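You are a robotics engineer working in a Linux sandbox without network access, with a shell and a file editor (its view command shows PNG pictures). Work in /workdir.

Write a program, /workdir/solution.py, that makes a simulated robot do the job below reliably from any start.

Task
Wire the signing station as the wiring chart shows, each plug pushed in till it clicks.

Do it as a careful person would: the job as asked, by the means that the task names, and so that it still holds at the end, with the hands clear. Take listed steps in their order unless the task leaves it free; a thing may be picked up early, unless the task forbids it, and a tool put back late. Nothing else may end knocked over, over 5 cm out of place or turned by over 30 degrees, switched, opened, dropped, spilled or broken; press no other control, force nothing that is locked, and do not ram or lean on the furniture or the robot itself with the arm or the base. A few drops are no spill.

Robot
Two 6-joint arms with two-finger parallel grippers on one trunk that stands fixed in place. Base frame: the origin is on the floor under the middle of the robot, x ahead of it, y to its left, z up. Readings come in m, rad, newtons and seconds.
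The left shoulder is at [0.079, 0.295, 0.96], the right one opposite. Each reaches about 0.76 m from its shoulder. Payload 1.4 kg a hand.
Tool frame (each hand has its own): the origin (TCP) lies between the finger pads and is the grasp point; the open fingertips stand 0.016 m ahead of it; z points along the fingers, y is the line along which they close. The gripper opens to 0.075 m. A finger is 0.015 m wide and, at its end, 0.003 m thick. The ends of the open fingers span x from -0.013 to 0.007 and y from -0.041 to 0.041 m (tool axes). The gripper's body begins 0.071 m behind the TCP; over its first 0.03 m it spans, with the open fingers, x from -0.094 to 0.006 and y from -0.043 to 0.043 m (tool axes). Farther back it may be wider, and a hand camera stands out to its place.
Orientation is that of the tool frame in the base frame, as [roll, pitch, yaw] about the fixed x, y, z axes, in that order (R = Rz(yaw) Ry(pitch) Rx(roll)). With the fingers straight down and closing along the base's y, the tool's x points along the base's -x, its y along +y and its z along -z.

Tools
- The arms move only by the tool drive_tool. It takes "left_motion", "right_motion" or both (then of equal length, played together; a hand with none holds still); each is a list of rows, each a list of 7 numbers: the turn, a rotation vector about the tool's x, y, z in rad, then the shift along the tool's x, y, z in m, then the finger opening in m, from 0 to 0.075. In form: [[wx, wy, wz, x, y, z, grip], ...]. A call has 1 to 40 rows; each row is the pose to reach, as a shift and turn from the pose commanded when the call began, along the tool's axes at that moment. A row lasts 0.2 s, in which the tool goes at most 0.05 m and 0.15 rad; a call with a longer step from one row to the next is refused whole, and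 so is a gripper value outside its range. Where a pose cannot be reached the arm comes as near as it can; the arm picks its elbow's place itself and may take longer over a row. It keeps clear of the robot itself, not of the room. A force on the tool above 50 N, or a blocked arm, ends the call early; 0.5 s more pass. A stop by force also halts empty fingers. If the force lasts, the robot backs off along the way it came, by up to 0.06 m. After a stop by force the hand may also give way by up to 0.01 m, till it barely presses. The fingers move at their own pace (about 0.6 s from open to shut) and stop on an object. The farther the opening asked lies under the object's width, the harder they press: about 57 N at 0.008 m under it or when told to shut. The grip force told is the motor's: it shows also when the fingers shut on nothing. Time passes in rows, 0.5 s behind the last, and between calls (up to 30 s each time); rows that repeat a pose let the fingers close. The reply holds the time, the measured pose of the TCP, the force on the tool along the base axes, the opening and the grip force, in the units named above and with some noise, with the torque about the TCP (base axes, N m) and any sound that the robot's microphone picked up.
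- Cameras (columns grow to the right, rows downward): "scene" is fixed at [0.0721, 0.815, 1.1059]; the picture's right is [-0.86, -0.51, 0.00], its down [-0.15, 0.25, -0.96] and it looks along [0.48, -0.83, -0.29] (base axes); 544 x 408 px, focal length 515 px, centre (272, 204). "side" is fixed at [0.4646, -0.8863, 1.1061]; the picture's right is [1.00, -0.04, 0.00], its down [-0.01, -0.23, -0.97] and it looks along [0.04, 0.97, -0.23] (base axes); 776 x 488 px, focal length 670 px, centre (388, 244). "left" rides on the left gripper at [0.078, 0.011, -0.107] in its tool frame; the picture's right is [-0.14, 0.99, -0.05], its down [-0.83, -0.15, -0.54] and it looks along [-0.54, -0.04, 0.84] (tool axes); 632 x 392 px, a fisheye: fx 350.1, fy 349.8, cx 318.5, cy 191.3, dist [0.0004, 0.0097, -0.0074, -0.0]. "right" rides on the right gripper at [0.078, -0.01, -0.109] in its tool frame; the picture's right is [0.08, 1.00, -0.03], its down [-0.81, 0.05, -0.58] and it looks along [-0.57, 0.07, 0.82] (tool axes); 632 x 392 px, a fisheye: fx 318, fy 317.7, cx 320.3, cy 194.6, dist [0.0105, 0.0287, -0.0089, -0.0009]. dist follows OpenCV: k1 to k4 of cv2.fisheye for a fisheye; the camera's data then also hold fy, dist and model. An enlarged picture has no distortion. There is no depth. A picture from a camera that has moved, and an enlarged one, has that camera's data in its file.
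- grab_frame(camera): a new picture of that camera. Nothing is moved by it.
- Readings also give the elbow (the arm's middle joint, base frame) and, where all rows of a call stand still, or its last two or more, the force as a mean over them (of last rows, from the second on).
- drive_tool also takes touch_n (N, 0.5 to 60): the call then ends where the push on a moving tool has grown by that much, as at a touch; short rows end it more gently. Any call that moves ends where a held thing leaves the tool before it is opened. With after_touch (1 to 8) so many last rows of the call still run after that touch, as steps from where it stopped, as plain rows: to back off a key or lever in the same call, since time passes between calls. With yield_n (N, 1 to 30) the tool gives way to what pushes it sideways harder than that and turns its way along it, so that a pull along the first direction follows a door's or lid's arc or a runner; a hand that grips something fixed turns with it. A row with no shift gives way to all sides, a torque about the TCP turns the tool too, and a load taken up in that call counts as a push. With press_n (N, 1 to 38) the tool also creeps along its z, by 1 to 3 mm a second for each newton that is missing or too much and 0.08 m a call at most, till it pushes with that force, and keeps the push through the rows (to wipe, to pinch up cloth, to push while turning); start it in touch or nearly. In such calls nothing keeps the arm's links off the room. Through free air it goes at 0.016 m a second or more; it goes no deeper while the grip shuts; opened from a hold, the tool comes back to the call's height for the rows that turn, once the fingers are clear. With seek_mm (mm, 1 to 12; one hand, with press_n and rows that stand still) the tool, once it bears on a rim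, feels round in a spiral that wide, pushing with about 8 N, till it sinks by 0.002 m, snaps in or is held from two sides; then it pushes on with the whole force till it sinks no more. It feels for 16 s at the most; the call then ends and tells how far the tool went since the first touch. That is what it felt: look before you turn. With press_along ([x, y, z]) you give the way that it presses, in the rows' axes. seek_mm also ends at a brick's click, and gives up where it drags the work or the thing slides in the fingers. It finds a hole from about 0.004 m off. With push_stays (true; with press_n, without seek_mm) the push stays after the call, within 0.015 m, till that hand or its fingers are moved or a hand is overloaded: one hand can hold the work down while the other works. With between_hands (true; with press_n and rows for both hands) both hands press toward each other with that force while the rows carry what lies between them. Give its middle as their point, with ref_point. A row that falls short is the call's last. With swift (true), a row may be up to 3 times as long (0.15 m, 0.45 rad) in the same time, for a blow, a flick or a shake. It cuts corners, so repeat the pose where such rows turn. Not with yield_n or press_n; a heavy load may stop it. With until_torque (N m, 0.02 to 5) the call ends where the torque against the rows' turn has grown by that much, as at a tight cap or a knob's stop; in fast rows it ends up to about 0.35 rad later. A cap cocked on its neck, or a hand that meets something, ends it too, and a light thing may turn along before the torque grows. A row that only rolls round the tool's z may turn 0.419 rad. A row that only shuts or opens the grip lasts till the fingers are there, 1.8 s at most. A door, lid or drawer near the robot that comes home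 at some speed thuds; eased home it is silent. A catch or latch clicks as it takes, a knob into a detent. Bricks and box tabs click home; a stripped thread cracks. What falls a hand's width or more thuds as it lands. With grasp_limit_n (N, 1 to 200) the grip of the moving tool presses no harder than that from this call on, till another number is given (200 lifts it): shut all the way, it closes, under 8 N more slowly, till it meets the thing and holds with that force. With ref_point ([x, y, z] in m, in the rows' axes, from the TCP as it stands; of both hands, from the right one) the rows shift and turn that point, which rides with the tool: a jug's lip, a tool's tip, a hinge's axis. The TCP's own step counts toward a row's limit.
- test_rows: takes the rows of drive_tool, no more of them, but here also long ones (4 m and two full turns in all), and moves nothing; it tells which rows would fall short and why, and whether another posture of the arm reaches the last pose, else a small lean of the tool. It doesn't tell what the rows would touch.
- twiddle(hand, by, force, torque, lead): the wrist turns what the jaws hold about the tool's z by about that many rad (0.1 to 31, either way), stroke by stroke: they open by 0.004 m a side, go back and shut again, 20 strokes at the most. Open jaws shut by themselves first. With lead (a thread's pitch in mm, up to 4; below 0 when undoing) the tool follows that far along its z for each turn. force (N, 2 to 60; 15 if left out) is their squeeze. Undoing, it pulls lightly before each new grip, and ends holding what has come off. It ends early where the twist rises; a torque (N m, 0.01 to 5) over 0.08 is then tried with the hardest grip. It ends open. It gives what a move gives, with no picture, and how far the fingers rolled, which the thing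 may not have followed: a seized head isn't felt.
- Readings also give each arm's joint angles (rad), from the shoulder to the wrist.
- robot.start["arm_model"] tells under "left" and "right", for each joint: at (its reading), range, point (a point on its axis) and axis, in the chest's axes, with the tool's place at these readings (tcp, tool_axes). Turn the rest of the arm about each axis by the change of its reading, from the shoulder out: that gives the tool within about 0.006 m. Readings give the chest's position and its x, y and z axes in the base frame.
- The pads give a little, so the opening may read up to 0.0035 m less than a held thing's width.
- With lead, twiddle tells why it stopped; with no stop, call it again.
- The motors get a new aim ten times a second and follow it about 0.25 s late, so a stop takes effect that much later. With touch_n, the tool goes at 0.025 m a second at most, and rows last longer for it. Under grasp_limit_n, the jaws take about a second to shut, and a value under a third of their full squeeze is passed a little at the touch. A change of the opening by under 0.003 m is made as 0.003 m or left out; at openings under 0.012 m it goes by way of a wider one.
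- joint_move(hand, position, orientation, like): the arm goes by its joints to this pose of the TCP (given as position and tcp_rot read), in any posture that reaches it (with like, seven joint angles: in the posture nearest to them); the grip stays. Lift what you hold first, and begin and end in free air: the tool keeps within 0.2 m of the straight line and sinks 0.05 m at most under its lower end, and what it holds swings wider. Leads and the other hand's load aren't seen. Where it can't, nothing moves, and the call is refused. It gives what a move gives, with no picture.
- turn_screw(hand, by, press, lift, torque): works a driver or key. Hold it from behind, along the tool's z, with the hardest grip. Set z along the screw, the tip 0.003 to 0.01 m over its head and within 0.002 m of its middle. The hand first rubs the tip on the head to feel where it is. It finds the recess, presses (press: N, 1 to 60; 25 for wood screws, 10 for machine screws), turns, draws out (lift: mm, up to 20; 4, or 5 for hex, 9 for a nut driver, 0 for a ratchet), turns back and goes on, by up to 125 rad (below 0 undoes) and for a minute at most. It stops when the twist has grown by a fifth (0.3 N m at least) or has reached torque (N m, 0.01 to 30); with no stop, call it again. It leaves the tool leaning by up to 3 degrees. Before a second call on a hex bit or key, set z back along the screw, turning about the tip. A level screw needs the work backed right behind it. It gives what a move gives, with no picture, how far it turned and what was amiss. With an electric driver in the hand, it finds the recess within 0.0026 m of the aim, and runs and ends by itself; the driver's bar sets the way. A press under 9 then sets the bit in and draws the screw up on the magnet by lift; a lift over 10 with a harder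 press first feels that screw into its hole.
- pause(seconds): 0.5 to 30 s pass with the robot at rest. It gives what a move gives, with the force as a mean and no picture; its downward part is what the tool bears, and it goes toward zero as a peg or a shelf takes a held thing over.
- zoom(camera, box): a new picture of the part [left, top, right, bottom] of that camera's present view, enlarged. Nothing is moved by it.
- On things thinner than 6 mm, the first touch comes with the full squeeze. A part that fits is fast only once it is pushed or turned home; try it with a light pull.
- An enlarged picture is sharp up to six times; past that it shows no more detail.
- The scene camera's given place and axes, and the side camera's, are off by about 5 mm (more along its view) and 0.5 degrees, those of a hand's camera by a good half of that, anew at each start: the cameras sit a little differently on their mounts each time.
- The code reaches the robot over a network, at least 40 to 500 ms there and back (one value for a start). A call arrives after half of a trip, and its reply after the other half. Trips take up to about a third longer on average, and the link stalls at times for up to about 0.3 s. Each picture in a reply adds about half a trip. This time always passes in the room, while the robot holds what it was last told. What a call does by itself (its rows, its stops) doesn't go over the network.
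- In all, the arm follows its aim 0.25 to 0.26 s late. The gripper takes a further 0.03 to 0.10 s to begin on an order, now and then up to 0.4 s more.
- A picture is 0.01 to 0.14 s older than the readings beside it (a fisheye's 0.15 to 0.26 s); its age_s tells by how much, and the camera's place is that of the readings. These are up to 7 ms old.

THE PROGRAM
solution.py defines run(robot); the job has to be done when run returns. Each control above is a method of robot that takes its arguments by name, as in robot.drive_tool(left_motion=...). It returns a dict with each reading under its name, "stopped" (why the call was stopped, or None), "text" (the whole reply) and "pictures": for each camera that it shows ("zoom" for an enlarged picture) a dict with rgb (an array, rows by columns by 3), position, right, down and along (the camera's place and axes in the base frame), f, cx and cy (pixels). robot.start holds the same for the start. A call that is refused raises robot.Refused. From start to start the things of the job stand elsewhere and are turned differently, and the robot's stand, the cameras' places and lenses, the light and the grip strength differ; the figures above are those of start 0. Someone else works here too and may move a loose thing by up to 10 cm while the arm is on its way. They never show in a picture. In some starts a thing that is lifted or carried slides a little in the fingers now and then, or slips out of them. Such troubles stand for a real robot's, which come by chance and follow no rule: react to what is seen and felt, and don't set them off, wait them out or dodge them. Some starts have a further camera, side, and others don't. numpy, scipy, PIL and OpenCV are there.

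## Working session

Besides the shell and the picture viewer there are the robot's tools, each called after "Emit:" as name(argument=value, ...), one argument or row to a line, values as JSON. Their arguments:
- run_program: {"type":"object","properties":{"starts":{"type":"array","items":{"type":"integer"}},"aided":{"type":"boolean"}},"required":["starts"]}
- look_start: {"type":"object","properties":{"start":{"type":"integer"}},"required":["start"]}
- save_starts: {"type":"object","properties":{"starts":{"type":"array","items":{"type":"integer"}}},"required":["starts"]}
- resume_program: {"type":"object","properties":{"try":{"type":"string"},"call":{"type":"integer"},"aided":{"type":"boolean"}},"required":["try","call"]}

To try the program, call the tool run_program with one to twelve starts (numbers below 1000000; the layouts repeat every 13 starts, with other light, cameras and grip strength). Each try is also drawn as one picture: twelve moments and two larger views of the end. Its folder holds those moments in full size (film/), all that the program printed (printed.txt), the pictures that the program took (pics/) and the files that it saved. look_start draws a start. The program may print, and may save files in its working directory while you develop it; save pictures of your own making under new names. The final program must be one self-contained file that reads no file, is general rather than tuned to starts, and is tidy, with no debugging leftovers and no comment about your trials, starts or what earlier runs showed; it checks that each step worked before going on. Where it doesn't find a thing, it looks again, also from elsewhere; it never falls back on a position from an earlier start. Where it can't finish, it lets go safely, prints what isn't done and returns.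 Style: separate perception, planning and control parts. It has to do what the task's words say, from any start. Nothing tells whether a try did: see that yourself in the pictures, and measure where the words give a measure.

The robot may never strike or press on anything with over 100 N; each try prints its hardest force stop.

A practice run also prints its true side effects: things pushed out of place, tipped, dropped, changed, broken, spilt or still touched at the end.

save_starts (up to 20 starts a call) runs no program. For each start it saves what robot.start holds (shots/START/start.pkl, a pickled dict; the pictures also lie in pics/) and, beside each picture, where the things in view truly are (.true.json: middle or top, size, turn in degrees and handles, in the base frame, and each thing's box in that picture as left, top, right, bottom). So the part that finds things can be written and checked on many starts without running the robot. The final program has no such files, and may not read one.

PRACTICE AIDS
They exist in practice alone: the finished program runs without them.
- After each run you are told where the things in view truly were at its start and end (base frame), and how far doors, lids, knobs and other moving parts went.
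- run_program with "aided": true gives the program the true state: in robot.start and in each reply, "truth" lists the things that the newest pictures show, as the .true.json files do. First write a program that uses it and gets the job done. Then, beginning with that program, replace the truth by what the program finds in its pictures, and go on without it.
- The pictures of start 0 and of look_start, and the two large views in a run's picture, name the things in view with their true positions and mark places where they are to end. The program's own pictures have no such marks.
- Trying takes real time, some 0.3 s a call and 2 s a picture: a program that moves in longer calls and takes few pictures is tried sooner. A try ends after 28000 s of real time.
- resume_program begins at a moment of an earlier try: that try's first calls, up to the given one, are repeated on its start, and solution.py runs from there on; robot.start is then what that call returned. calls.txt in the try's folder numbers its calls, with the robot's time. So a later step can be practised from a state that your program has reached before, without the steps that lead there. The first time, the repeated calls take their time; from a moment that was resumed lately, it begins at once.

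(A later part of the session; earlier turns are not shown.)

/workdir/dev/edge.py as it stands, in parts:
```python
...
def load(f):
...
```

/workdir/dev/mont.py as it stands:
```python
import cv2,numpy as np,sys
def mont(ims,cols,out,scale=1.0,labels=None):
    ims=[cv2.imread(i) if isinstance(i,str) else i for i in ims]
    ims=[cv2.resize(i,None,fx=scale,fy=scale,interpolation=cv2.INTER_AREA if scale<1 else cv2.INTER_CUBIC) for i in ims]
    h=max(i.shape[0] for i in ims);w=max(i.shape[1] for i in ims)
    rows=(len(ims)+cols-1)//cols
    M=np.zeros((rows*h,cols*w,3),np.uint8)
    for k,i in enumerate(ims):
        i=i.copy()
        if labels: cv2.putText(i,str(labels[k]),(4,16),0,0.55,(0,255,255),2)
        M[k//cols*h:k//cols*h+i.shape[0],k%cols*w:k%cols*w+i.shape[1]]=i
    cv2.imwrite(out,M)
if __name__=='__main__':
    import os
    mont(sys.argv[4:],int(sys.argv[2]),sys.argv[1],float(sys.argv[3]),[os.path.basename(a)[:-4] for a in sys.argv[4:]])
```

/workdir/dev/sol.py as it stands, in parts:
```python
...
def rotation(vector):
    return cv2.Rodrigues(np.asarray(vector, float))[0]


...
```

```bash
cd /workdir && cat dev/src/c_percept.py
```

```text
# ======================================================================================
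# Perception
# ======================================================================================


def camera_frame(data):
    return frame(squared_up(np.c_[data["right"], data["down"], data["along"]]), data["position"])


class Picture:
    """An enlarged (pinhole) picture of a hand camera. Calibration.locate gives it its poses."""

    def __init__(self, data, side, joints, gap, mount):
        self.rgb = np.asarray(data["rgb"], np.float32)
        self.focal, self.centre = data["f"], np.array([data["cx"], data["cy"]]) - 0.5
        self.side, self.joints, self.gap, self.mount = side, joints, gap, mount
        self.camera = self.tool = None
        self.sockets = []
        hand = self.silhouette(finger_parts(gap) + PALM, mount)
        self.free = np.pad(1 - hand[1:-1, 1:-1], 1)
        self.room = cv2.distanceTransform(self.free, cv2.DIST_L2, 3)
        self.table_colour = self.find_table_colour()
        smooth = cv2.GaussianBlur(self.rgb, (0, 0), 1)
        self.balanced = smooth * (np.float32([0.8, 1, 0.8]) / self.table_colour)
        red, green, blue = cv2.split(self.balanced)
        self.grey = self.rgb.mean(2)
        self.table = ramp(green - np.maximum(red, blue), 0, 0.14)
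        most, least = self.balanced.max(2) + 0.05, self.balanced.min(2)
        tints = {"yellow": np.minimum(red, green) - blue, "red": red - np.maximum(green, blue),
                 "blue": blue - red}
        self.colours = {name: ramp(tint / most, 0.2, 0.45) * ramp(tint, 0.1, 0.4)
                        for name, tint in tints.items()}
        self.colours["white"] = ramp(least / most, 0.72, 0.8) * ramp(least - 0.4 * self.table, 0.5, 1.25)

    def find_table_colour(self):
        """The commonest colour in the half of the picture that faces away from the hand."""
        pixels = cv2.resize(self.rgb[:len(self.rgb) // 2], (48, 24), interpolation=cv2.INTER_AREA)
        pixels = pixels.reshape(-1, 3) + 1
        greenness = pixels[:, 1] - pixels[:, ::2].mean(1)
        greenness[pixels.max(1) > 2 * pixels.min(1)] = 0
        return np.median(pixels[greenness >= 0.6 * np.percentile(greenness, 90).clip(0)], 0)

    def project(self, points, camera=None):
        """Pixels and depths of points, given in the frame in which `camera` is."""
        local = apply(inverse(self.camera if camera is None else camera), points)
        depth = local[..., 2]
        return self.focal * local[..., :2] / np.maximum(depth, 1e-3)[..., None] + self.centre, depth

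    def silhouette(self, parts, camera=None):
        mask = np.zeros(self.rgb.shape[:2], np.uint8)
        for part in parts:
            pixels = np.clip(self.project(part, camera)[0], -2e4, 2e4).round().astype(np.int32)
            cv2.fillConvexPoly(mask, cv2.convexHull(pixels), 1)
        return mask

    def shows(self, points):
        """Tells for each point whether it lies in the picture with no finger before it."""
        local = apply(self.mount @ inverse(self.camera), points)[:, None]
        rays = local + np.arange(0, 0.4, 0.002)[:, None] * unit(self.mount[:3, 3] - local)
        hidden = (in_fingers(rays, self.gap, 0.0007) & (rays[..., 2] > -0.09)).any(1)
        return ~hidden & (np.abs(self.project(points)[0] - self.centre) < self.centre - 4).all(1)

    def normals(self, samples, camera):
        """Pixels, depths and outward directions in the picture of an outline's samples."""
        pixels, depth = self.project(samples[:, 0], camera)
        along, out = (self.project(samples[:, 0] + 1e-4 * samples[:, k], camera)[0] - pixels
                      for k in (1, 2))
        normal = unit(along)[:, ::-1] * (1, -1)
        return pixels, depth, normal * np.sign((normal * out).sum(1, keepdims=True))

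    def slopes(self, points, normals, camera):
        """How many pixels each point's image moves along its normal as the point moves."""
        local = apply(inverse(camera), points)
        inward = -(normals * local[:, :2]).sum(1) / local[:, 2]
        return (np.c_[normals, inward] * self.focal / local[:, 2:]) @ camera[:3, :3].T


def sample(image, pixels):
    """The image's values at pixels of any array shape; zero outside the picture."""
    flat = np.clip(pixels, -9, 9999).astype(np.float32).reshape(-1, 2)
    padded = np.pad(flat, ((0, 1024 - len(flat) % 1024), (0, 0))).reshape(-1, 1024, 2)
    values = cv2.remap(image, padded, None, cv2.INTER_LINEAR)
    return values.reshape(-1, *image.shape[2:])[:len(flat)].reshape(pixels.shape[:-1] + image.shape[2:])


def profiles(image, pixels, normals, steps, width):
    """The image along each normal, as a mean over a strip."""
    across = normals[:, None, None, ::-1] * (1, -1) * np.linspace(-width, width, 5)[:, None]
    lines = pixels[:, None] + steps[:, None] * normals[:, None]
    return sample(image, lines[:, :, None] + across).mean(2)


def peaks(curves, steps, preference):
    """The place and height of each curve's preferred peak; the height is 0 where there is none."""
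    best = (curves * preference).argmax(1).clip(1, len(steps) - 2)
    before, top, after = (curves[np.arange(len(curves)), best + k] for k in (-1, 0, 1))
    fine = (before - after) / np.minimum(before - 2 * top + after, -1e-9) / 2
    return steps[best] + fine.clip(-1, 1) * (steps[1] - steps[0]), top * (np.abs(fine) <= 0.5)


def peak_place(score):
    """The row and column of a map's highest point, to a fraction of a cell."""
    row, column = np.unravel_index(score.argmax(), score.shape)
    return np.array([peaks(line[None], np.arange(len(line)), 1)[0][0]
                     for line in (score[:, column], score[row])])


def correlate(image, pattern, seen):
    """How well the pattern fits the seen parts of the image at each shift, and its share seen."""
    def total(a, b):
        return cv2.matchTemplate(np.float32(seen * a), np.float32(b), cv2.TM_CCORR).astype(float)

    image, ones = image - image.mean(), np.ones_like(pattern)
    count, a, b = total(1, ones) + 0.1, total(image, ones), total(1, pattern)
    spread = (total(image ** 2, ones) - a * a / count) * (total(1, pattern ** 2) - b * b / count)
    return (total(image, pattern) - a * b / count) / np.sqrt(spread.clip(0) + 1), b / pattern.sum()


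def find_edges(picture, outside, pixels, normals, reach):
    """Seeks along each normal, `reach` pixels each way, where the map `outside` (0 to 1) rises.

    Returns the offsets in pixels, and which of them were found.
    """
    farthest = np.ceil(reach.max(initial=0)) + 5
    steps = np.arange(-farthest, farthest + 0.1, 0.5)
    rise = 10 * ndimage.gaussian_filter1d(profiles(outside, pixels, normals, steps, 2), 4, 1, order=1)
    nearness = np.exp(-(steps / reach[:, None]) ** 2) * (np.abs(steps) <= reach[:, None] + 1)
    rough = (rise * nearness).argmax(1)
    change = ndimage.gaussian_filter1d(profiles(picture.rgb, pixels, normals, steps, 2), 2, 1, order=1)
    offsets, strength = peaks(np.linalg.norm(change, axis=2), steps,
                              np.exp(-((steps - steps[rough, None]) / 5) ** 4))
    return offsets, (rise[np.arange(len(rough)), rough] > 0.15) & (strength > 0)


def find_rim(picture, camera, outline, reach, free):
    """Finds a socket's light rim within `reach` (m) of its expected outline.

    Returns the samples of the outline that were seen and their pixels, or None.
    """
    cell, middle = 0.00025, outline[:, 0].mean(0)
    half = np.abs(outline[:, 0] - middle).max(0)[1:]
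    margin = int(reach / cell) + 2
    extent = np.round((half + 0.0015) / cell).astype(int) + margin
    face = grid(0, *(np.arange(-count, count + 1) * cell for count in extent))[0]
    pixels, depth = picture.project(face + middle, camera)
    resolution = picture.focal / depth.mean()
    if depth.min() < 0.05 or resolution * unit(middle - camera[:3, 3])[0] < 1100:
        return None
    seen = sample(free, pixels)
    thin = cv2.morphologyEx(np.log(sample(picture.grey, pixels) + 8), cv2.MORPH_TOPHAT, np.ones((9, 9)))
    beyond = (np.abs(face[margin:-margin, margin:-margin, 1:]) - half).max(2)
    score, share = correlate(thin, np.exp(-(beyond / 0.0006) ** 2), seen)
    score *= np.clip(share / 0.45, 0, 1)
    if score.max() < 0.6:
        return None
    moved = outline.copy()
    moved[:, 0, 1:] += (peak_place(score) - margin) * cell
    pixels, _, normals = picture.normals(moved, camera)
    steps = np.arange(-6, 6.1, 0.25)
    light = profiles(picture.grey, pixels, normals, steps, 0.0008 * resolution) ** 2.2
    ridge = -ndimage.gaussian_filter1d(light, 4.5, axis=1, order=2)
    offsets, strength = peaks(ridge, steps, np.exp(-(steps / 4) ** 4))
    found = (sample(free, pixels) > 0.99) & (np.abs(offsets) < 1 + 0.0003 * resolution)
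    if found.sum() < 5:
        return None
    found &= strength > 0.3 * np.median(strength[found])
    return outline[found], (pixels + normals * offsets[:, None])[found]


def station_cues(picture, scale):
    """Pairs of a map of the picture (0 to 1) and the station's points at which it should be high."""
    red, _, blue = cv2.split(picture.balanced)
    shade = picture.balanced.mean(2)
    plain, dark = ((1 - picture.table) * ramp(shade, *limits) for limits in ((1.1, 0.8), (0.75, 0.55)))
    navy = ramp((blue - red) / (blue + 0.1), 0.15, 0.35)
    strokes = cv2.morphologyEx(np.log(cv2.GaussianBlur(picture.grey, (0, 0), 0.6) + 8),
                               cv2.MORPH_TOPHAT, np.ones((7, 7)))
    lettering = ramp(cv2.GaussianBlur(strokes, (0, 0), 0.006 * picture.focal), 0.03, 0.15)
    fronts, tops, ground = [], [], []
    for low, high in device_boxes(scale):
        ys = np.linspace(low[1] + 0.005, high[1] - 0.005, int((high[1] - low[1]) / 0.015))
        fronts.append(cloud(0, ys, (0.005, 0.047)))
        tops.append(cloud((0.012, 0.025), ys, high[2]))
        ground.append(cloud((-0.006, -0.025), ys, 0))
    ground.append(cloud((0, 0.02), (0.39, 0.41, -0.365, -0.385), 0))
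    below = np.array([socket_middle(k, scale) * Y for k in range(len(SOCKETS))])[:, None]
    labels = below + cloud(0, np.linspace(-0.017, 0.017, 8), LABEL_HEIGHT) * scale
    blanks = below + np.r_[cloud(0, (-0.024, 0.024), LABEL_HEIGHT), cloud(0, (-0.012, 0.012), (0.007, 0.027))] * scale
    screen = cloud(0.062, DEVICES[1, 0] + np.linspace(-0.035, 0.035, 5), (0.075, 0.095, 0.115))
    return [(picture.table, np.concatenate(ground)), (plain, np.r_[fronts[0], fronts[4]]),
            (dark * (1 - navy), np.concatenate(fronts[1:3] + tops[1:3])),
            (navy, np.r_[fronts[3], tops[3]]), (ramp(shade, 0.9, 1.2), screen),
            (lettering, np.concatenate(labels)), (plain * (1 - lettering), np.concatenate(blanks))]


def search_station(picture, camera, spread, scale):
    """The step of the camera, within the covariance `spread`, under which the devices fit best."""
    cues = [((2.5 * cue - 1.5) * picture.free, points) for cue, points in station_cues(picture, scale)]
    random, root = np.random.default_rng(0), np.linalg.cholesky(spread + 1e-10 * np.eye(6))

    def rate(draws):
        steps = draws @ root.T
        axes = np.float32(Rotation.from_rotvec(steps[:, 3:]).as_matrix() @ camera[:3, :3])
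        score = -(draws ** 2).sum(1)
        for cue, points in cues:
            local = np.float32(points - (camera[:3, 3] + steps[:, None, :3])) @ axes
            pixels = picture.focal * local[..., :2] / np.maximum(local[..., 2:], 1e-3)
            score += sample(cue, pixels + picture.centre).sum(1)
        return score

    draws = 1.3 * random.normal(size=(6000, 6))
    draws = draws[np.argsort(-rate(draws))[:300]]
    scores = rate(draws)
    for round_ in range(60):
        leaders = np.argsort(-scores)[random.integers(300 - 5 * round_, size=300)]
        first, second = draws[random.integers(300, size=(2, 300))]
        trials = draws[leaders] + random.uniform(0.05, 0.7, (300, 1)) * (first - second)
        rated = rate(trials)
        draws[rated > scores] = trials[rated > scores]
        scores = np.maximum(scores, rated)
    return root @ draws[scores.argmax()], scores.max()


class Calibration:
    """A Kalman filter over the station's place and scale and the errors of both arms.

    Each arm has joint offsets, joint errors that grow with the angle, and an offset and lean of
    its camera. The play in the joints is estimated anew for every picture.
    """

    STATION = np.array([0.53, 0.0, 0.741, 0.0, 1.0])
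    STATION_SPREAD = [0.045, 0.12, 0.01, 0.17, 0.04]
    ARM_SPREAD = [0.03, 0.03, 0.04, 0.06, 0.06, 0.05] + [0.015] * 6 + [0.001] * 3 + [0.006] * 3
    PLAY = np.array([0.003, 0.002, 0.003, 0.003, 0.003, 0.003])
    TYPICAL_JOINTS = np.array([0.2, 0.5, 1.9, 0.4, 1.7, 0.2])

    def __init__(self, arms):
        self.arms = arms
        count = len(self.ARM_SPREAD)
        self.slots = {side: np.r_[:5, 5 + k * count:5 + (k + 1) * count] for k, side in enumerate(arms)}
        self.state = np.r_[self.STATION, np.zeros(2 * count)]
        precision = np.diag(np.array(self.STATION_SPREAD + 2 * self.ARM_SPREAD) ** -2.0)
        for side, arm in arms.items():
            tip = arm.forward(self.TYPICAL_JOINTS)[1][:3] / 0.007
            offsets = self.slots[side][5:11]
            precision[np.ix_(offsets, offsets)] += tip.T @ tip
        self.spread = np.linalg.inv(precision)

    @property
    def scale(self):
        return self.state[4]

    @property
    def station(self):
        """The station frame in the base frame."""
        return frame(rotation(self.state[3] * Z), self.state[:3])

    def forward(self, side, joints, values=None):
        """The tool's true pose in the station frame at these readings, and its Jacobian."""
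        values = np.r_[self.state[self.slots[side]], np.zeros(6)] if values is None else values
        station, offsets, gains, lean, play = np.split(values, [5, 11, 17, 23])
        pose, jacobian = self.arms[side].forward(
            joints + offsets + gains * (joints - self.TYPICAL_JOINTS) + play)
        base = inverse(frame(rotation(station[3] * Z), station[:3]))
        return base @ pose @ nudged(np.eye(4), lean), np.kron(np.eye(2), base[:3, :3]) @ jacobian

    def camera(self, picture, values):
        """The camera's pose, and how it and the scale change with the values."""
        def place(v):
            return self.forward(picture.side, picture.joints, v)[0] @ picture.mount
        pose = place(values)
        steps = 1e-6 * np.eye(len(values))
        change = np.transpose([difference(place(values + step), pose) for step in steps])
        return pose, np.vstack([change, steps[4]]) / 1e-6

    def locate(self, picture, covered=(), taken=()):
        """Sets the picture's true poses, and learns from it if it shows enough of the station.

        `covered` are convex parts in the tool frame that hide the view, `taken` plugged sockets.
        """
        slots = np.r_[self.slots[picture.side], len(self.state) + np.arange(6)]
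        state = np.r_[self.state, np.zeros(6)]
        spread = np.pad(self.spread, (0, 6))
        spread[-6:, -6:] = np.diag(self.PLAY ** 2)
        own = spread[np.ix_(slots, slots)]
        camera, change = self.camera(picture, state[slots])
        picture.camera, picture.tool = camera, camera @ inverse(picture.mount)
        free = np.float32(picture.room > 0.006 * picture.focal) * (1 - picture.silhouette(covered, picture.mount))
        doubt = (change @ own @ change.T)[:6, :6]
        shift = np.zeros(len(slots))
        if np.trace(doubt[3:, 3:]) > 0.02 ** 2:
            step, picture.score = search_station(picture, camera, doubt, self.scale)
            for _ in range(3):
                reached, change = self.camera(picture, state[slots] + shift)
                wanted = difference(nudged(camera, step), reached) + change[:6] @ shift
                shift = own @ change[:6].T @ np.linalg.solve(change[:6] @ own @ change[:6].T, wanted)
        sockets = {}
        for stage, reach in enumerate((0.008, 0.005, 0.003, 0.002, 0.0015)):
            camera, change = self.camera(picture, state[slots] + shift)
            scale = self.scale + shift[4]
            if stage in (1, 3):
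                sockets = {k: find_rim(picture, camera, rim_outline(k, scale), reach, free)
                           for k in range(len(SOCKETS)) if k not in taken}
                sockets = {k: rim for k, rim in sockets.items() if rim}
            slopes, misses, errors, sought = self.measure(picture, camera, scale, reach, sockets, free)
            slopes = slopes @ change
            misses = misses + slopes @ shift
            for _ in range(4):
                left = misses - slopes @ shift
                weights = errors ** -2.0 / (1 + (left / (reach / 3)) ** 2) ** 2
                precision = slopes.T @ (weights[:, None] * slopes)
                shift = np.linalg.solve(precision + np.linalg.inv(own), slopes.T @ (weights * misses))
        fitting = np.sum(np.abs(left) < 0.001)
        picture.stats = fitting, len(left), sought, shift @ np.linalg.solve(own, shift), shift[-6:]
        if fitting < max(10, 0.4 * sought) and not (sockets and fitting >= 0.4 * sought):
            return False
        gain = spread[:, slots] @ np.linalg.inv(own)
        self.state = (state + gain @ shift)[:-6]
        spread -= gain @ (own - np.linalg.inv(precision + np.linalg.inv(own))) @ gain.T
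        self.spread = (spread + spread.T)[:-6, :-6] / 2
        picture.tool = self.forward(picture.side, picture.joints, state[slots] + shift)[0]
        picture.camera, picture.sockets = picture.tool @ picture.mount, sockets
        return True

    @staticmethod
    def measure(picture, camera, scale, reach, sockets, free):
        """How far (m) the seen edges and sockets lie from the expected ones.

        Returns their slopes by camera pose and scale, the misses, their errors, and how many were
        sought.
        """
        samples = station_outline(camera[:3, 3], scale)
        pixels, depth, normals = picture.normals(samples, camera)
        shown = (depth > 0.05) & (sample(free, pixels) * sample(picture.room, pixels) > 0.02 * picture.focal)
        samples, pixels, depth, normals = samples[shown], pixels[shown], depth[shown], normals[shown]
        offsets, found = find_edges(picture, picture.table, pixels, normals,
                                    np.maximum(reach * picture.focal / depth, 2))
        edges = samples[found], (pixels + normals * offsets[:, None])[found]
        samples, seen = map(np.concatenate, zip(edges, *sockets.values()))
        points, (pixels, _, normals) = samples[:, 0], picture.normals(samples, camera)
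        slopes = picture.slopes(points, normals, camera)
        resolution, slopes = np.linalg.norm(slopes, axis=1), unit(slopes)
        device = (np.abs(points[:, 1:2] - DEVICES[:, 0]) - DEVICES[:, 1] / 2).argmin(1)
        growth = (slopes * (points - np.outer(DEVICES[device, 0], Y))).sum(1) / scale
        errors = np.where(np.arange(len(points)) < found.sum(), np.hypot(0.002, 2 / resolution),
                          np.hypot(0.0001, 0.4 / resolution))
        return (np.c_[-slopes, np.cross(slopes, points - camera[:3, 3]), growth],
                ((seen - pixels) * normals).sum(1) / resolution, errors, shown.sum())
```

```bash
cd /workdir && cat dev/src/d_plugs.py dev/src/e_plan.py dev/src/f_control.py
```

```text
def find_mount(picture):
    """The camera's pose on the tool that puts both open fingertips where they are seen, or None."""
    dull = 1 - np.max(list(picture.colours.values()), 0)
    fingers = dull * (1 - picture.table) * ramp(picture.balanced.mean(2), 0.85, 0.55)
    tips = cloud(0.004, np.array([-1, 1]) * (picture.gap / 2 + 0.0015), 0.014)
    mount = picture.mount
    for _ in range(3):
        pixels, depth = picture.project(tips, mount)
        model = cv2.GaussianBlur(np.float32(picture.silhouette(finger_parts(picture.gap), mount)), (0, 0), 2)
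        radius, slopes, misses = int(0.006 * picture.focal / depth.mean()), [], []
        for tip, pixel in zip(tips, pixels):
            window = grid(*[np.arange(-2 * radius, 2 * radius + 1)] * 2) + pixel
            score, _ = correlate(sample(fingers, window), sample(model, window[radius:-radius, radius:-radius]),
                                 sample(np.ones_like(model), window))
            if score.max() < 0.85:
                return None
            slope = picture.slopes(np.array([tip, tip]), np.eye(2), mount)
            slopes.append(np.c_[-slope, np.cross(slope, tip - mount[:3, 3])])
            misses.append(peak_place(score) - radius)
        slopes, spread = np.concatenate(slopes), np.repeat([0.003, 0.006], 3)
        misses = np.concatenate(misses) + slopes @ difference(mount, picture.mount)
        mount = nudged(picture.mount, np.linalg.solve(slopes.T @ slopes + np.diag(spread ** -2), slopes.T @ misses))
    return mount


def fit_plug(picture, guess, spread, reaches=(0.004, 0.0025, 0.0015, 0.001)):
    """Fits a plug to its outline. `spread` tells how far off the guess may be, in its own axes.

    Returns the plug and the share of its visible outline that fits.
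    """
    axes = np.kron(np.eye(2), guess.pose[:3, :3])
    prior = axes @ np.diag(np.asarray(spread) ** -2.0) @ axes.T
    outside, plug, step = 1 - picture.colours[guess.colour], guess, np.zeros(6)
    for reach in reaches:
        samples = plug.outline(picture.camera[:3, 3])
        pixels, depth, normals = picture.normals(samples, picture.camera)
        shown = picture.shows(samples[:, 0])
        if shown.sum() < 12 or depth.min() < 0.04:
            return guess, 0
        offsets, found = find_edges(picture, outside, pixels, normals,
                                    np.maximum(reach * picture.focal / depth, 1.5))
        found &= shown
        slopes = picture.slopes(samples[found, 0], normals[found], picture.camera)
        resolution, slopes = np.linalg.norm(slopes, axis=1), unit(slopes)
        slopes = np.c_[slopes, np.cross(samples[found, 0] - plug.middle, slopes)]
        misses, errors = offsets[found] / resolution + slopes @ step, np.hypot(0.0002, 0.6 / resolution)
        for _ in range(5):
            left = misses - slopes @ step
            weights = errors ** -2 / (1 + (left / np.maximum(errors, reach - 0.001)) ** 2) ** 2
            step = np.linalg.solve(slopes.T @ (weights[:, None] * slopes) + prior, slopes.T @ (weights * misses))
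        plug = guess.at(nudged(guess.pose, step))
    return plug, np.sum(np.abs(left) < 1.5 * errors) / shown.sum()


def table_in_view(picture, scale, raised):
    """Marks the pixels in which neither the hand, a device nor a raised plug hides the table."""
    hiding = [cloud(*zip(low, high + 0.08 * Z)) for low, high in device_boxes(scale)]
    hiding += [part for plug in raised for part in plug.parts()]
    hiding = [part for part in hiding if picture.project(part)[1].max() > 0.02]
    return np.float32(picture.free * (1 - picture.silhouette(hiding)))


def find_plugs(picture, colour, scale, raised=()):
    """The plugs of one colour that lie on the table, each with a measure of how well it shows."""
    shape, cell = Plug(colour, scale), 0.002
    length, width, height = shape.half
    seen = table_in_view(picture, scale, raised)
    tint = ramp(picture.colours[colour], 0.2, 0.8)
    places = grid(np.arange(-0.4, 0, cell), np.arange(-0.55, 0.55, cell), 1.5 * height)[:, :, 0]
    thick = cv2.blur(sample(tint * seen, picture.project(places)[0]), (5, 5)) > 0.85
    places = places[thick] - 0.5 * height * Z
    places = places[::1 + len(places) // 1500]
    along = np.linspace(-length + 0.002, length - 0.002, 6)
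    inside = np.r_[cloud(along, (0.002 - width, width - 0.002), height),
                   cloud(-length - np.linspace(0.002, 0.016, 8), 0, 0.001)]
    around = np.r_[cloud(along[1:-1], (-width - 0.006, width + 0.006), 0),
                   cloud(-length - 0.008, (-0.009, 0.009), 0),
                   cloud(length + np.array([0.006, 0.011, 0.016]), (-0.001, 0.001), height)]
    yaws = np.linspace(-np.pi, np.pi, 40, endpoint=False)
    signed, scores = (2 * tint - 1) * seen, np.zeros((len(places), len(yaws)))
    for k, yaw in enumerate(yaws):
        for sign, points in ((1, inside), (-1, around)):
            pixels = picture.project(places[:, None] + points @ rotation(yaw * Z).T)[0]
            scores[:, k] += sign * sample(signed, pixels).mean(1) / 2
    plugs = []
    while scores.size and scores.max() > 0.6:
        place, k = np.unravel_index(scores.argmax(), scores.shape)
        plug, fitting = fit_plug(picture, shape.at(frame(rotation(yaws[k] * Z), places[place])),
                                 (0.004, 0.004, 0.001, 0.04, 0.04, 0.15))
        if fitting > 0.5:
            plugs.append((plug, fitting * scores.max()))
        scores[np.linalg.norm(places - places[place], axis=1) < 0.012] = 0
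        scores[(np.abs(apply(inverse(plug.pose), places)) < (0.035, 0.012, 1)).all(1) & (fitting > 0.5)] = 0
    return plugs


# ======================================================================================
# Planning
# ======================================================================================


def hand_pose(position, yaw, lean):
    """A tool pose whose fingers point down and, by `lean`, toward the heading `yaw`."""
    return frame(rotation(yaw * Z) @ rotation(-lean * Y) @ np.diag([-1.0, 1, -1]), position)


# ======================================================================================
# Control
# ======================================================================================


class Setback(Exception):
    """A step did not work out."""


class Hand:
    """One arm with its gripper and camera. Poses are true ones, in the station frame."""

    SETTLING_ROWS = 3

    def __init__(self, robot, side, calibration):
        self.robot, self.side, self.calibration = robot, side, calibration
        self.arm = calibration.arms[side]
        self.lens = robot.start["pictures"][side]
        self.told_mount = inverse(self.arm.tool) @ camera_frame(self.lens)
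        self.mount = self.told_mount
        self.command, self.aim = self.arm.tool, self.arm.rest
        self.grip = FULLY_OPEN
        # How far each joint stays behind its aim after turning backward (row 0) or forward (row 1).
        self.lags = np.outer([-1, 1], [0.004, 0.016, 0.012, 0.011, 0.011, 0.01])
        self.read(robot.start)

    def read(self, reply):
        told = frame(Rotation.from_euler("xyz", reply[f"{self.side}_tcp_rot"]).as_matrix(),
                     reply[f"{self.side}_position"])
        joints = np.array(reply[f"{self.side}_joint angles"])[Kinematics.JOINTS]
        reached, jacobian = self.arm.forward(joints)
        weights = np.repeat([10, 1], 3)
        self.joints = joints + np.linalg.lstsq(np.r_[weights[:, None] * jacobian, np.eye(6)],
                                               np.r_[weights * difference(told, reached), np.zeros(6)])[0]
        self.gap = reply[f"{self.side}_finger_gap"]
        self.force = np.array(reply[f"{self.side}_wrist_force"]) @ self.calibration.station[:3, :3]

    def forward(self, joints):
        return self.calibration.forward(self.side, joints)

    @property
    def pose(self):
        return self.forward(self.joints)[0]

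    def solve(self, pose, seed=None):
        return self.arm.solve(pose, self.joints if seed is None else seed, self.forward)

    def row(self, pose):
        local = difference(inverse(self.command) @ pose, np.eye(4))
        return [*local[3:].tolist(), *local[:3].tolist(), float(self.grip)]

    def play(self, aims, **options):
        """Sends joint aims as rows, one for each unless the step is too long for that."""
        path, last = [], self.aim
        for aim in aims:
            step = difference(self.arm.forward(aim)[0], self.arm.forward(last)[0])
            count = 1 + int(max(np.linalg.norm(step[:3]) / 0.045, np.linalg.norm(step[3:]) / 0.135))
            path += list(np.linspace(last, aim, count + 1)[1:])
            last = aim
        for first in range(0, len(path), 40):
            part = path[first:first + 40]
            poses = [self.arm.forward(aim)[0] for aim in part]
            reply = self.robot.drive_tool(**{f"{self.side}_motion": list(map(self.row, poses))}, **options)
            self.command, self.aim = poses[-1], part[-1]
            self.read(reply)
            if reply["stopped"] or "out of reach" in reply["text"]:
                self.command, self.aim = self.arm.forward(self.joints)[0], self.joints
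                raise Setback(reply["stopped"] or "the arm does not reach")
        return reply

    def follow(self, path, **options):
        """Runs through joint angles, leading each joint by its lag, and learns the lags."""
        aims, last, lead = [], self.joints, self.aim - self.joints
        travel = np.zeros(6)
        for joints in path:
            step = joints - last
            travel = np.where(step * travel < 0, 0, travel) + step
            lead = np.where(np.abs(travel) > 0.001, self.lags[(travel > 0) * 1, range(6)], lead)
            aims.append(joints + lead)
            last = joints
        reply = self.play(aims + aims[-1:] * self.SETTLING_ROWS, **options)
        return reply, travel

    def line(self, goal, speed):
        start, path = self.pose, [self.joints]
        step = difference(goal, start)
        count = 1 + int(max(np.linalg.norm(step[:3]), np.linalg.norm(step[3:]) / 3) / (0.2 * speed))
        for share in np.linspace(0, 1, count + 1)[1:]:
            path.append(self.solve(nudged(start, share * step), path[-1]))
        return path[1:]

    def move(self, goal, speed=0.15):
        reply, travel = self.follow(self.line(goal, speed))
        for joint in np.flatnonzero(np.abs(travel) > 0.02):
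            self.lags[int(travel[joint] > 0), joint] = self.aim[joint] - self.joints[joint]

    def picture(self, width, toward=(0, 0, 0.016)):
        """An enlarged picture, `width` wide at unit distance, around a point in the tool frame."""
        lens, (height, across) = self.lens, self.lens["rgb"].shape[:2]
        local = apply(inverse(self.mount), toward)
        corners = local[:2] / max(local[2], 1e-3) + np.outer([-1, 1], [width / 2, 0.05])
        if lens.get("model") == "fisheye":
            corners = unit(corners) * np.arctan(np.linalg.norm(corners, axis=1, keepdims=True))
        corners = np.sort(corners * lens["f"] + (lens["cx"], lens["cy"]), axis=0)
        low = np.clip(corners[0], 0, (across - 40, height - 40))
        high = np.clip(corners[1], low + 40, (across, height))
        reply = self.robot.zoom(camera=self.side, box=np.r_[low, high].astype(int).tolist())
        data = reply["pictures"]["zoom"]
        self.joints = self.arm.solve(camera_frame(data) @ inverse(self.told_mount), self.joints)
        return Picture(data, self.side, self.joints, self.gap, self.mount)
```

```bash
cd /workdir && cat dev/dbg.py dev/x_common.py dev/x3.py; cat dev/lg.sh dev/pv.py dev/sw.py
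```

```text
# ---- development wrapper ----
import pickle as _pk, sys as _sys, time as _time
_OUT=None
def dbg(*a):
    if _OUT is not None:
        with np.printoptions(linewidth=200,suppress=True,precision=3): print(f'[{_ROBOT.n}]',*a,file=_OUT,flush=True)
class _Logged:
    def __init__(s,robot): s.robot=robot;s.start=robot.start;s.Refused=robot.Refused;s.n=0;s.f=open('log.pkl','wb');_pk.dump(robot.start,s.f)
    def __getattr__(s,name):
        def call(**kw):
            s.n+=1
            try: r=getattr(s.robot,name)(**kw)
            except s.Refused as e: _pk.dump((name,kw,str(e)),s.f);dbg('REFUSED',name,e);raise
            _pk.dump((name,kw,r),s.f);s.f.flush()
            odd={k:v for k,v in r.items() if v and not k.startswith(('left_','right_','chest','time','text','truth','pictures','taken')) and 'joints allow' not in k and 'f, cx' not in k}
            if odd and name!='test_rows': dbg('REPLY',name,odd)
            return r
        return call
def _wrap(job):
    def run(robot):
        global _OUT,_ROBOT
        _OUT=open('dbg.txt','w');_ROBOT=_Logged(robot);return job(_ROBOT)
    return run
LEAN=.45
def ypr(P): return np.degrees(Rotation.from_matrix(P[:3,:3]).as_euler('xyz'))
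class Ex:
    def __init__(s,robot):
        s.robot=robot;s.C=C=Calibration({a:Kinematics(robot.start,a) for a in ('left','right')});s.H={a:Hand(robot,a,C) for a in C.arms};s.f=open('pp.pkl','wb');s.taken=[]
    def base(s,p,y,t): return inverse(s.C.station)@hand_pose(p,y,t)
    def rec(s,p,tag,**k):
        _pk.dump(dict(aim=s.H[p.side].aim,data=dict(rgb=p.rgb.astype(np.uint8),f=p.focal,cx=p.centre[0]+.5,cy=p.centre[1]+.5),side=p.side,joints=p.joints,gap=p.gap,mount=p.mount,camera=p.camera,tag=tag,scale=s.C.scale,n=_ROBOT.n,**k),s.f);s.f.flush()
    def look(s,h,w,tag,tw=(0,0,.03),rec=True,**k):
        p=h.picture(w,tw);ok=s.C.locate(p,taken=s.taken,**k);dbg(h.side,tag,ok,'%d/%d/%d m%.1f'%p.stats[:4],list(p.sockets),s.C.state[:5])
        if rec: s.rec(p,tag)
        return p
    def setup(s,side):
        h=s.H[side];g=1 if side=='left' else -1
        h.move(s.base([.26,g*.24,.9],0,0));p=h.picture(.8);m=find_mount(p);dbg('mount',None if m is None else difference(m,h.mount)*1e3)
        if m is not None: h.mount=m
        h.move(s.base([.31,g*.22,.95],-g*.3,.44));s.look(h,2.2,'s')
        h.move(hand_pose([-.09,g*.06,.11],0,.6));s.look(h,1.8,'c')
    def held(s,h,tag,w=.9):
        p=s.look(h,w,tag,(-.008,0,.03),rec=False,covered=s.plug.parts())
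        g,q=fit_plug(p,s.plug.at(p.tool@s.plug.pose),(.002,.001,.002,.03,.08,.03));s.plug=g.at(inverse(p.tool)@g.pose)
        s.tool=p.tool;s.err=g.tip-socket_middle(s.k,s.C.scale);s.seen=g;s.rec(p,tag,plugs=[(g.colour,g.pose)])
        dbg('  HELD',tag,round(q,2),'tip',s.err*1e3,'rpy',ypr(g.pose),'inhand',difference(s.nominal@s.plug.pose,np.eye(4))*np.repeat([1e3,57.3],3),'kin tip',(s.plug.at(h.pose@s.plug.pose).tip-socket_middle(s.k,s.C.scale))*1e3,'gap',h.gap,'F',h.force)
    def pick(s,h,colour,k):
        C=s.C;s.k=k;y=socket_middle(k,1)[1]
        h.move(hand_pose([-.13,y,.17],0,.1));p=s.look(h,2,'find');L=find_plugs(p,colour,C.scale);dbg([(a.middle,q) for a,q in L]);g=min((a for a,q in L),key=lambda a:abs(a.middle[1]-y))
        s.nominal=hand_pose([-.004,0,.0025-g.half[2]],0,LEAN)@frame(origin=(0,0,-.016));h.grip=2*g.half[1]+.016
        for up in (.04,.015,0):
            goal=shifted(frame(rotation(heading(g.pose)*Z),g.middle)@s.nominal,up*Z);h.move(goal,.15 if up>.02 else .05);p=s.look(h,1.2,'pre',rec=False);g,q=fit_plug(p,g,(.003,.003,.001,.03,.03,.05));s.rec(p,'pre',plugs=[(colour,g.pose)])
            dbg('  plug',q,g.middle*1e3,ypr(g.pose),'tool err',difference(p.tool,goal)*np.repeat([1e3,57.3],3),h.force)
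        s.plug=g.at(inverse(p.tool)@g.pose);h.grip=0;r=h.play([h.aim]*4);dbg(r['text']);s.held(h,'closed')
        h.move(shifted(h.pose,.035*Z),.06);s.held(h,'lifted')
    def goal(s,d,off=(0,0,0)):
        return frame(origin=socket_middle(s.k,s.C.scale)+off+(d-s.plug.half[0]-s.plug.nose[0])*X)@inverse(s.plug.pose)
    def tipjac(s,h,q):
        P,J=h.forward(q);r=P[:3,:3]@s.plug.tip
        return J[:3]+np.cross(J[3:].T,r).T
    def plan(s,h,goal):
        q=h.solve(goal);d=q-h.solve(shifted(goal,-.014*unit(np.array([1,0,-.4]))));mn=np.array([.008,.015,.015,.02,.02,.02]);sg=np.where(d<0,-1,1)
        s.d=sg*np.maximum(abs(d),mn);s.lead=h.lags[(sg>0)*1,range(6)];s.back=h.lags[(sg<0)*1,range(6)]-s.lead;dbg('run',d*1e3,'lead',s.lead*1e3,'q',q)
    def stroke(s,h,goal,n=4):
        q=h.solve(goal);end=q+s.lead
        h.play([end-s.d+s.back]*3+[end-s.d*(1-a) for a in np.linspace(0,1,n+1)]+[end]*3);return q
KP=np.array([80,80,80,10,10,10.])
@_wrap
def run(robot):
    E=Ex(robot);side=SIDE;h=E.H[side];E.setup(side)
    for colour,k in JOBS:
        E.pick(h,colour,k)
        h.move(E.goal(-.03),.08);E.held(h,'off30',1.2)
        E.plan(h,E.goal(-.004))
        for off in ((0,0,-.005),(0,0,0)):
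            for i in range(6):
                q=E.stroke(h,E.goal(-.004,off));E.held(h,'dry',1.2);e=q-h.solve(E.tool);dbg('   jerr',e*1e3,'lag',(h.aim-h.joints)*1e3)
                E.lead=E.lead+e*(.8 if i<1 else .4)
                if abs(E.err-off)[1:].max()<(.0007 if not any(off) else .002): break
            a0=h.aim.copy();q0=h.joints.copy();P0=h.pose
            for x,F in ((0,1),(.003,2),(.006,4),(.008,7))+(((.01,10),(.012,14),(.014,18),(.016,22),(.016,26),(.012,10),(.01,0)) if not any(off) else ((0,0),)):
                q=h.solve(shifted(P0,x*X));aim=a0+q-q0+E.tipjac(h,q).T@(F*X)/KP
                try: r=h.play(list(np.linspace(h.aim,aim,3)[1:])+[aim]*3)
                except Setback as e: dbg(e);break
                dbg('PUSH',x*1e3,F,'aim-q',(h.aim-h.joints)*1e3,'dq',(h.joints-q)*1e3,'tau',h.arm.forward(h.joints)[1].T@np.r_[r[side+'_mean force'],r[side+'_wrist_torque']]);E.held(h,'push',1.2)
        h.grip=.035;h.play([h.aim]*4);E.held(h,'open',1.2);h.move(shifted(h.pose,(-.01,0,.04)),.05);p=E.look(h,1.2,'end',rec=False);g,q=fit_plug(p,E.seen,(.003,.002,.002,.1,.1,.1));dbg('HELD end',q,(g.tip-socket_middle(k,E.C.scale))*1e3,ypr(g.pose));E.rec(p,'end',plugs=[(colour,g.pose)]);E.taken.append(k)
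SIDE='right';JOBS=[('blue',6),('red',7)]
#!/bin/bash
# lg.sh PATTERN dirs...
p=$1;shift;for d in "$@"; do echo == $d; grep -E "$p" $d/dbg.txt | sed -E 's/ +/ /g; s/(\.[0-9]{1})[0-9]+/\1/g; s/gap 0.0//; s/inhand/ih/; s/\[ /[/g; s/ \]/]/g' | cut -c1-240; done
import sys; sys.path.insert(0,'dev')
from sw import *
def stream(f):
    f=open(f,'rb')
    while True:
        try: yield pickle.load(f)
        except (EOFError,pickle.UnpicklingError): return
if __name__=='__main__':
    ims=[];lab=[]
    tags=sys.argv[2].split(',')
    for d in sys.argv[1].split(','):
        for e in stream(f'runs/{d}/pp.pkl'):
            if e['tag'] in tags or str(e['n']) in tags or tags==['all']:
                p=mk(e);p.camera=e['camera'];ims.append(overlay(p,e['scale'],[Plug(c,e['scale'],P) for c,P in e.get('plugs',[])],True) if p.camera is not None else show(p.rgb));lab.append(f"{d[4:]} {e['n']} {e['tag']}")
    mont(ims,int(sys.argv[3]),'v/a.png',float(sys.argv[4]),lab)
import sys,pickle,time,json; sys.path.insert(0,'/workdir/dev')
from sol import *
from mont import mont
np.set_printoptions(linewidth=200,suppress=True,precision=3)
def swload(s):
    st,PP,state=pickle.load(open(f'/workdir/runs/008_start{s}/sweep.pkl','rb'))
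    return st,PP,state
def show(rgb,g=.7): return (255*(np.asarray(rgb)[::-1,::-1,::-1]/255.)**g).astype(np.uint8).copy()
def mk(p,mount=None): return Picture(p['data'],p['side'],p['joints'],p['gap'],p['mount'] if mount is None else mount)
def dots(im,u,c,r=1):
    for a in u: cv2.circle(im,tuple((np.clip(a,-99,2999)*8).round().astype(int)),int(r*8),c,-1,cv2.LINE_AA,3)
def overlay(p,scale=None,plugs=(),fingers=False,k=1):
    im=show(p.rgb)[::-1,::-1].copy()
    if k>1: im=cv2.resize(im,None,fx=k,fy=k,interpolation=cv2.INTER_CUBIC)
    m=lambda u:(u+.5)*k-.5
    if scale:
        u,d=p.project(station_outline(p.camera[:3,3],scale)[:,0]);dots(im,m(u[d>.03]),(0,255,255),.6)
        u,d=p.project(np.array([socket_middle(k,scale) for k in range(8)]));dots(im,m(u[d>.03]),(0,255,255))
        for o,a in dict(p.sockets).values(): dots(im,m(a),(0,0,255),.6)
    for g in plugs: dots(im,m(p.project(g.outline(p.camera[:3,3])[:,0])[0]),(255,0,255),.5);dots(im,m(p.project(g.parts()[1][4:])[0]),(255,255,0),.7)
    if fingers: dots(im,m(p.project(np.concatenate(finger_parts(p.gap)),p.mount)[0]),(0,255,0),1)
    return im[::-1,::-1].copy()
def truth(s):
    import glob
    o={}
    for f in glob.glob(f'/workdir/shots/{s}/pics/*.true.json'):
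        for t in json.load(open(f))['things']:
            if t['name'].endswith('plug'): o[tuple(t['centre'])]=t
    return list(o.values())
def oldload(f):
    LOG=pickle.load(open(f,'rb'));st=LOG[0]['r'];K={s:Kinematics(st,s) for s in ('left','right')};P=[];last={}
    for e in LOG:
        if e['kind']=='move': last[e['side']]=e['r']
        if e['kind']=='pic' and e['box'] is not None and e['cam'] in K:
            s=e['cam'];mount=inverse(K[s].tool)@camera_frame(st['pictures'][s])
            q=K[s].solve(camera_frame(e['pic'])@inverse(mount),np.array(last[s][s+'_joint angles'])[Kinematics.JOINTS])
            P.append(dict(data=e['pic'],side=s,joints=q,gap=last[s][s+'_finger_gap'],mount=mount,tag=e['tag']))
    return st,P
def startpic(st,side,f=287,tilt=0):
    d=st['pictures'][side];K=Kinematics(st,side);A=np.array([[d['f'],0,d['cx']-.5],[0,d.get('fy',d['f']),d['cy']-.5],[0,0,1.]]);B=np.array([[f,0,315.5],[0,f,315.5],[0,0,1.]])
    m=cv2.fisheye.initUndistortRectifyMap(A,np.array(d['dist'],float),np.eye(3),B,(632,632),cv2.CV_32FC1)
    p=Picture(dict(rgb=cv2.remap(d['rgb'],*m,cv2.INTER_CUBIC,borderMode=cv2.BORDER_REPLICATE),f=f,cx=316,cy=316),side,K.rest,st[side+'_finger_gap'],inverse(K.tool)@camera_frame(d))
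    p.free&=cv2.remap(np.ones(d['rgb'].shape[:2],np.uint8),*m,cv2.INTER_NEAREST);p.room=cv2.distanceTransform(p.free,cv2.DIST_L2,3);return p
def cal(st): return Calibration({a:Kinematics(st,a) for a in ('left','right')})
```

View /workdir/start0/pics/000_scene.png

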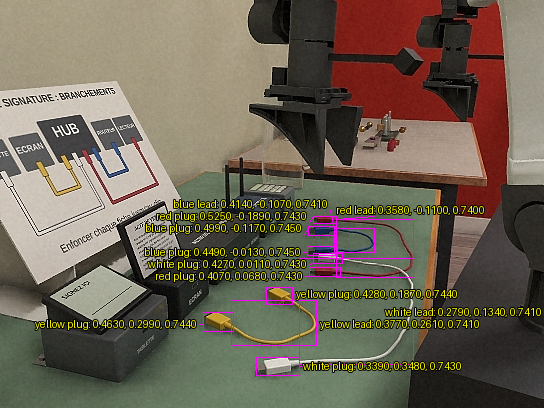

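```bash
cd /workdir && ls runs/011_start0 runs/011_start0/film | head -40; ls shots shots/0 shots/0/pics; cat shots/0/pics/*scene*.true.json | python -c "
import json,sys
d=json.load(sys.stdin)
print(d.keys())
for t in d['things']: print({k:v for k,v in t.items() if k!='box'})"; du -sh runs; df -h . | tail -1
```

```text
runs/011_start0:
calls.txt
dbg.txt
film
film.png
log.pkl
pics
pp.pkl
printed.txt
solution.py

runs/011_start0/film:
00_0s.png
01_12s.png
02_34s.png
03_48s.png
04_68s.png
05_82s.png
06_100s.png
07_113s.png
08_133s.png
09_153s.png
10_179s.png
11_192s.png
shots:
0
1
10
11
12
13
14
15
16
17
18
19
2
3
4
5
6
7
8
9

shots/0:
pics
start.pkl

shots/0/pics:
000_left.json
000_left.png
000_left.true.json
000_right.json
000_right.png
000_right.true.json
000_scene.json
000_scene.png
000_scene.true.json
000_side.json
000_side.png
000_side.true.json
dict_keys(['time_s', 'things'])
{'name': 'white lead', 'centre': [0.279, 0.134, 0.741], 'corners': [[0.299, -0.003, 0.744], [0.404, 0.004, 0.743], [0.322, 0.331, 0.743], [0.241, 0.263, 0.74]], 'top_z': 0.744}
{'name': 'white plug', 'centre': [0.427, 0.011, 0.743], 'size': [0.017, 0.011, 0.051], 'yaw': -75.0, 'tilt': 90, 'foot_top_z': [0.738, 0.749]}
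{'name': 'white plug', 'centre': [0.339, 0.348, 0.743], 'size': [0.017, 0.011, 0.051], 'yaw': -45.0, 'tilt': 90, 'foot_top_z': [0.738, 0.749]}
{'name': 'yellow lead', 'centre': [0.377, 0.261, 0.741], 'corners': [[0.405, 0.194, 0.744], [0.439, 0.303, 0.744], [0.374, 0.303, 0.74], [0.347, 0.232, 0.74]], 'top_z': 0.744}
{'name': 'yellow plug', 'centre': [0.428, 0.187, 0.744], 'size': [0.02, 0.012, 0.051], 'yaw': -108.0, 'tilt': 90, 'foot_top_z': [0.738, 0.75]}
{'name': 'yellow plug', 'centre': [0.463, 0.299, 0.744], 'size': [0.02, 0.012, 0.051], 'yaw': -100.0, 'tilt': 90, 'foot_top_z': [0.738, 0.75]}
{'name': 'red lead', 'centre': [0.358, -0.11, 0.74], 'corners': [[0.39, -0.229, 0.74], [0.503, -0.199, 0.743], [0.385, 0.058, 0.743], [0.29, -0.014, 0.74]], 'top_z': 0.743}
{'name': 'red plug', 'centre': [0.407, 0.068, 0.743], 'size': [0.017, 0.011, 0.051], 'yaw': -65.0, 'tilt': 90, 'foot_top_z': [0.738, 0.749]}
{'name': 'red plug', 'centre': [0.525, -0.189, 0.743], 'size': [0.017, 0.011, 0.051], 'yaw': -65.0, 'tilt': 90, 'foot_top_z': [0.738, 0.749]}
{'name': 'blue lead', 'centre': [0.414, -0.107, 0.741], 'corners': [[0.424, -0.152, 0.74], [0.479, -0.134, 0.745], [0.429, -0.029, 0.745], [0.382, -0.081, 0.74]], 'top_z': 0.745}
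{'name': 'blue plug', 'centre': [0.449, -0.013, 0.745], 'size': [0.015, 0.014, 0.055], 'yaw': -51.0, 'tilt': 90, 'foot_top_z': [0.738, 0.752]}
{'name': 'blue plug', 'centre': [0.499, -0.117, 0.745], 'size': [0.015, 0.014, 0.055], 'yaw': -50.0, 'tilt': 90, 'foot_top_z': [0.738, 0.752]}
1.5G	runs
/dev/vda        252G  3.2G   78G   4% /
```

```bash
cd /workdir && export OMP_NUM_THREADS=1 OPENBLAS_NUM_THREADS=1 && cat > dev/lay.py <<'E'
import sys; sys.path.insert(0,'dev')
from sw import *
import glob
ims=[];lab=[]
col=dict(white=(255,255,255),red=(0,0,255),blue=(255,100,0),yellow=(0,220,255))
for s in map(int,sys.argv[1:]):
    o={}
    for f in glob.glob(f'shots/{s}/pics/*.true.json'):
        for t in json.load(open(f))['things']: o[t['name'],tuple(t.get('centre',t.get('top',[])))]=t
    im=np.full((200,480,3),60,np.uint8);m=lambda p:(np.c_[240-np.atleast_2d(p)[:,1]*500,(.6-np.atleast_2d(p)[:,0])*500]*8).astype(np.int32)
    for t in o.values():
        c=col.get(t['name'].split()[0],(150,150,150))
        if t['name'].endswith('plug'):
            R=rotation(np.radians(t['yaw']+90)*Z);w=t['size'][0]/2;L=t['size'][2]/2
            P=np.array([(-L,.003,0),(-L+.012,.003,0),(-L+.012,w,0),(-L+.042,w,0),(-L+.042,.006,0),(L,.006,0)]);P=np.r_[P,P[::-1]*(1,-1,1)]@R.T+t['centre']
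            cv2.fillPoly(im,[m(P)],c,cv2.LINE_AA,3)
        elif 'corners' in t: 
            for u in m(t['corners']): cv2.circle(im,tuple(u),12,c,-1,cv2.LINE_AA,3)
    ims.append(im);lab.append(str(s))
    print(s,sorted({t['name'] for t in o.values() if not t['name'].endswith(('plug','lead'))}),[(t['name'][0],t['tilt'],round(1e3*(t['foot_top_z'][1]-t['foot_top_z'][0]-t['size'][1]))) for t in o.values() if t['name'].endswith('plug') and (t['tilt']!=90 or abs(t['foot_top_z'][1]-t['foot_top_z'][0]-t['size'][1])>.0015)])
mont(ims,4,'v/a.png',1,lab)
E
python dev/lay.py 0 13 1 14 2 15 3 16 4 17 5 18 6 19 7 8 9 10 11 12
```

```text
0 [] []
13 [] []
1 [] [('r', 88, 2)]
14 ['tumbler'] [('r', 88, 2)]
2 ['tumbler'] []
15 ['tumbler', 'wiring chart'] []
3 ['toilet cleaner bottle'] []
16 ['toilet cleaner bottle'] []
4 ['vacuum flask'] []
17 ['oven cleaner can', 'vacuum flask'] []
5 [] []
18 [] []
6 ['cream cleaner'] []
19 ['cream cleaner'] []
7 [] []
8 [] [('w', 89, 0)]
9 ['model motor car', 'wiring chart'] []
10 [] []
11 ['water jug', 'wiring chart'] []
12 [] []
```

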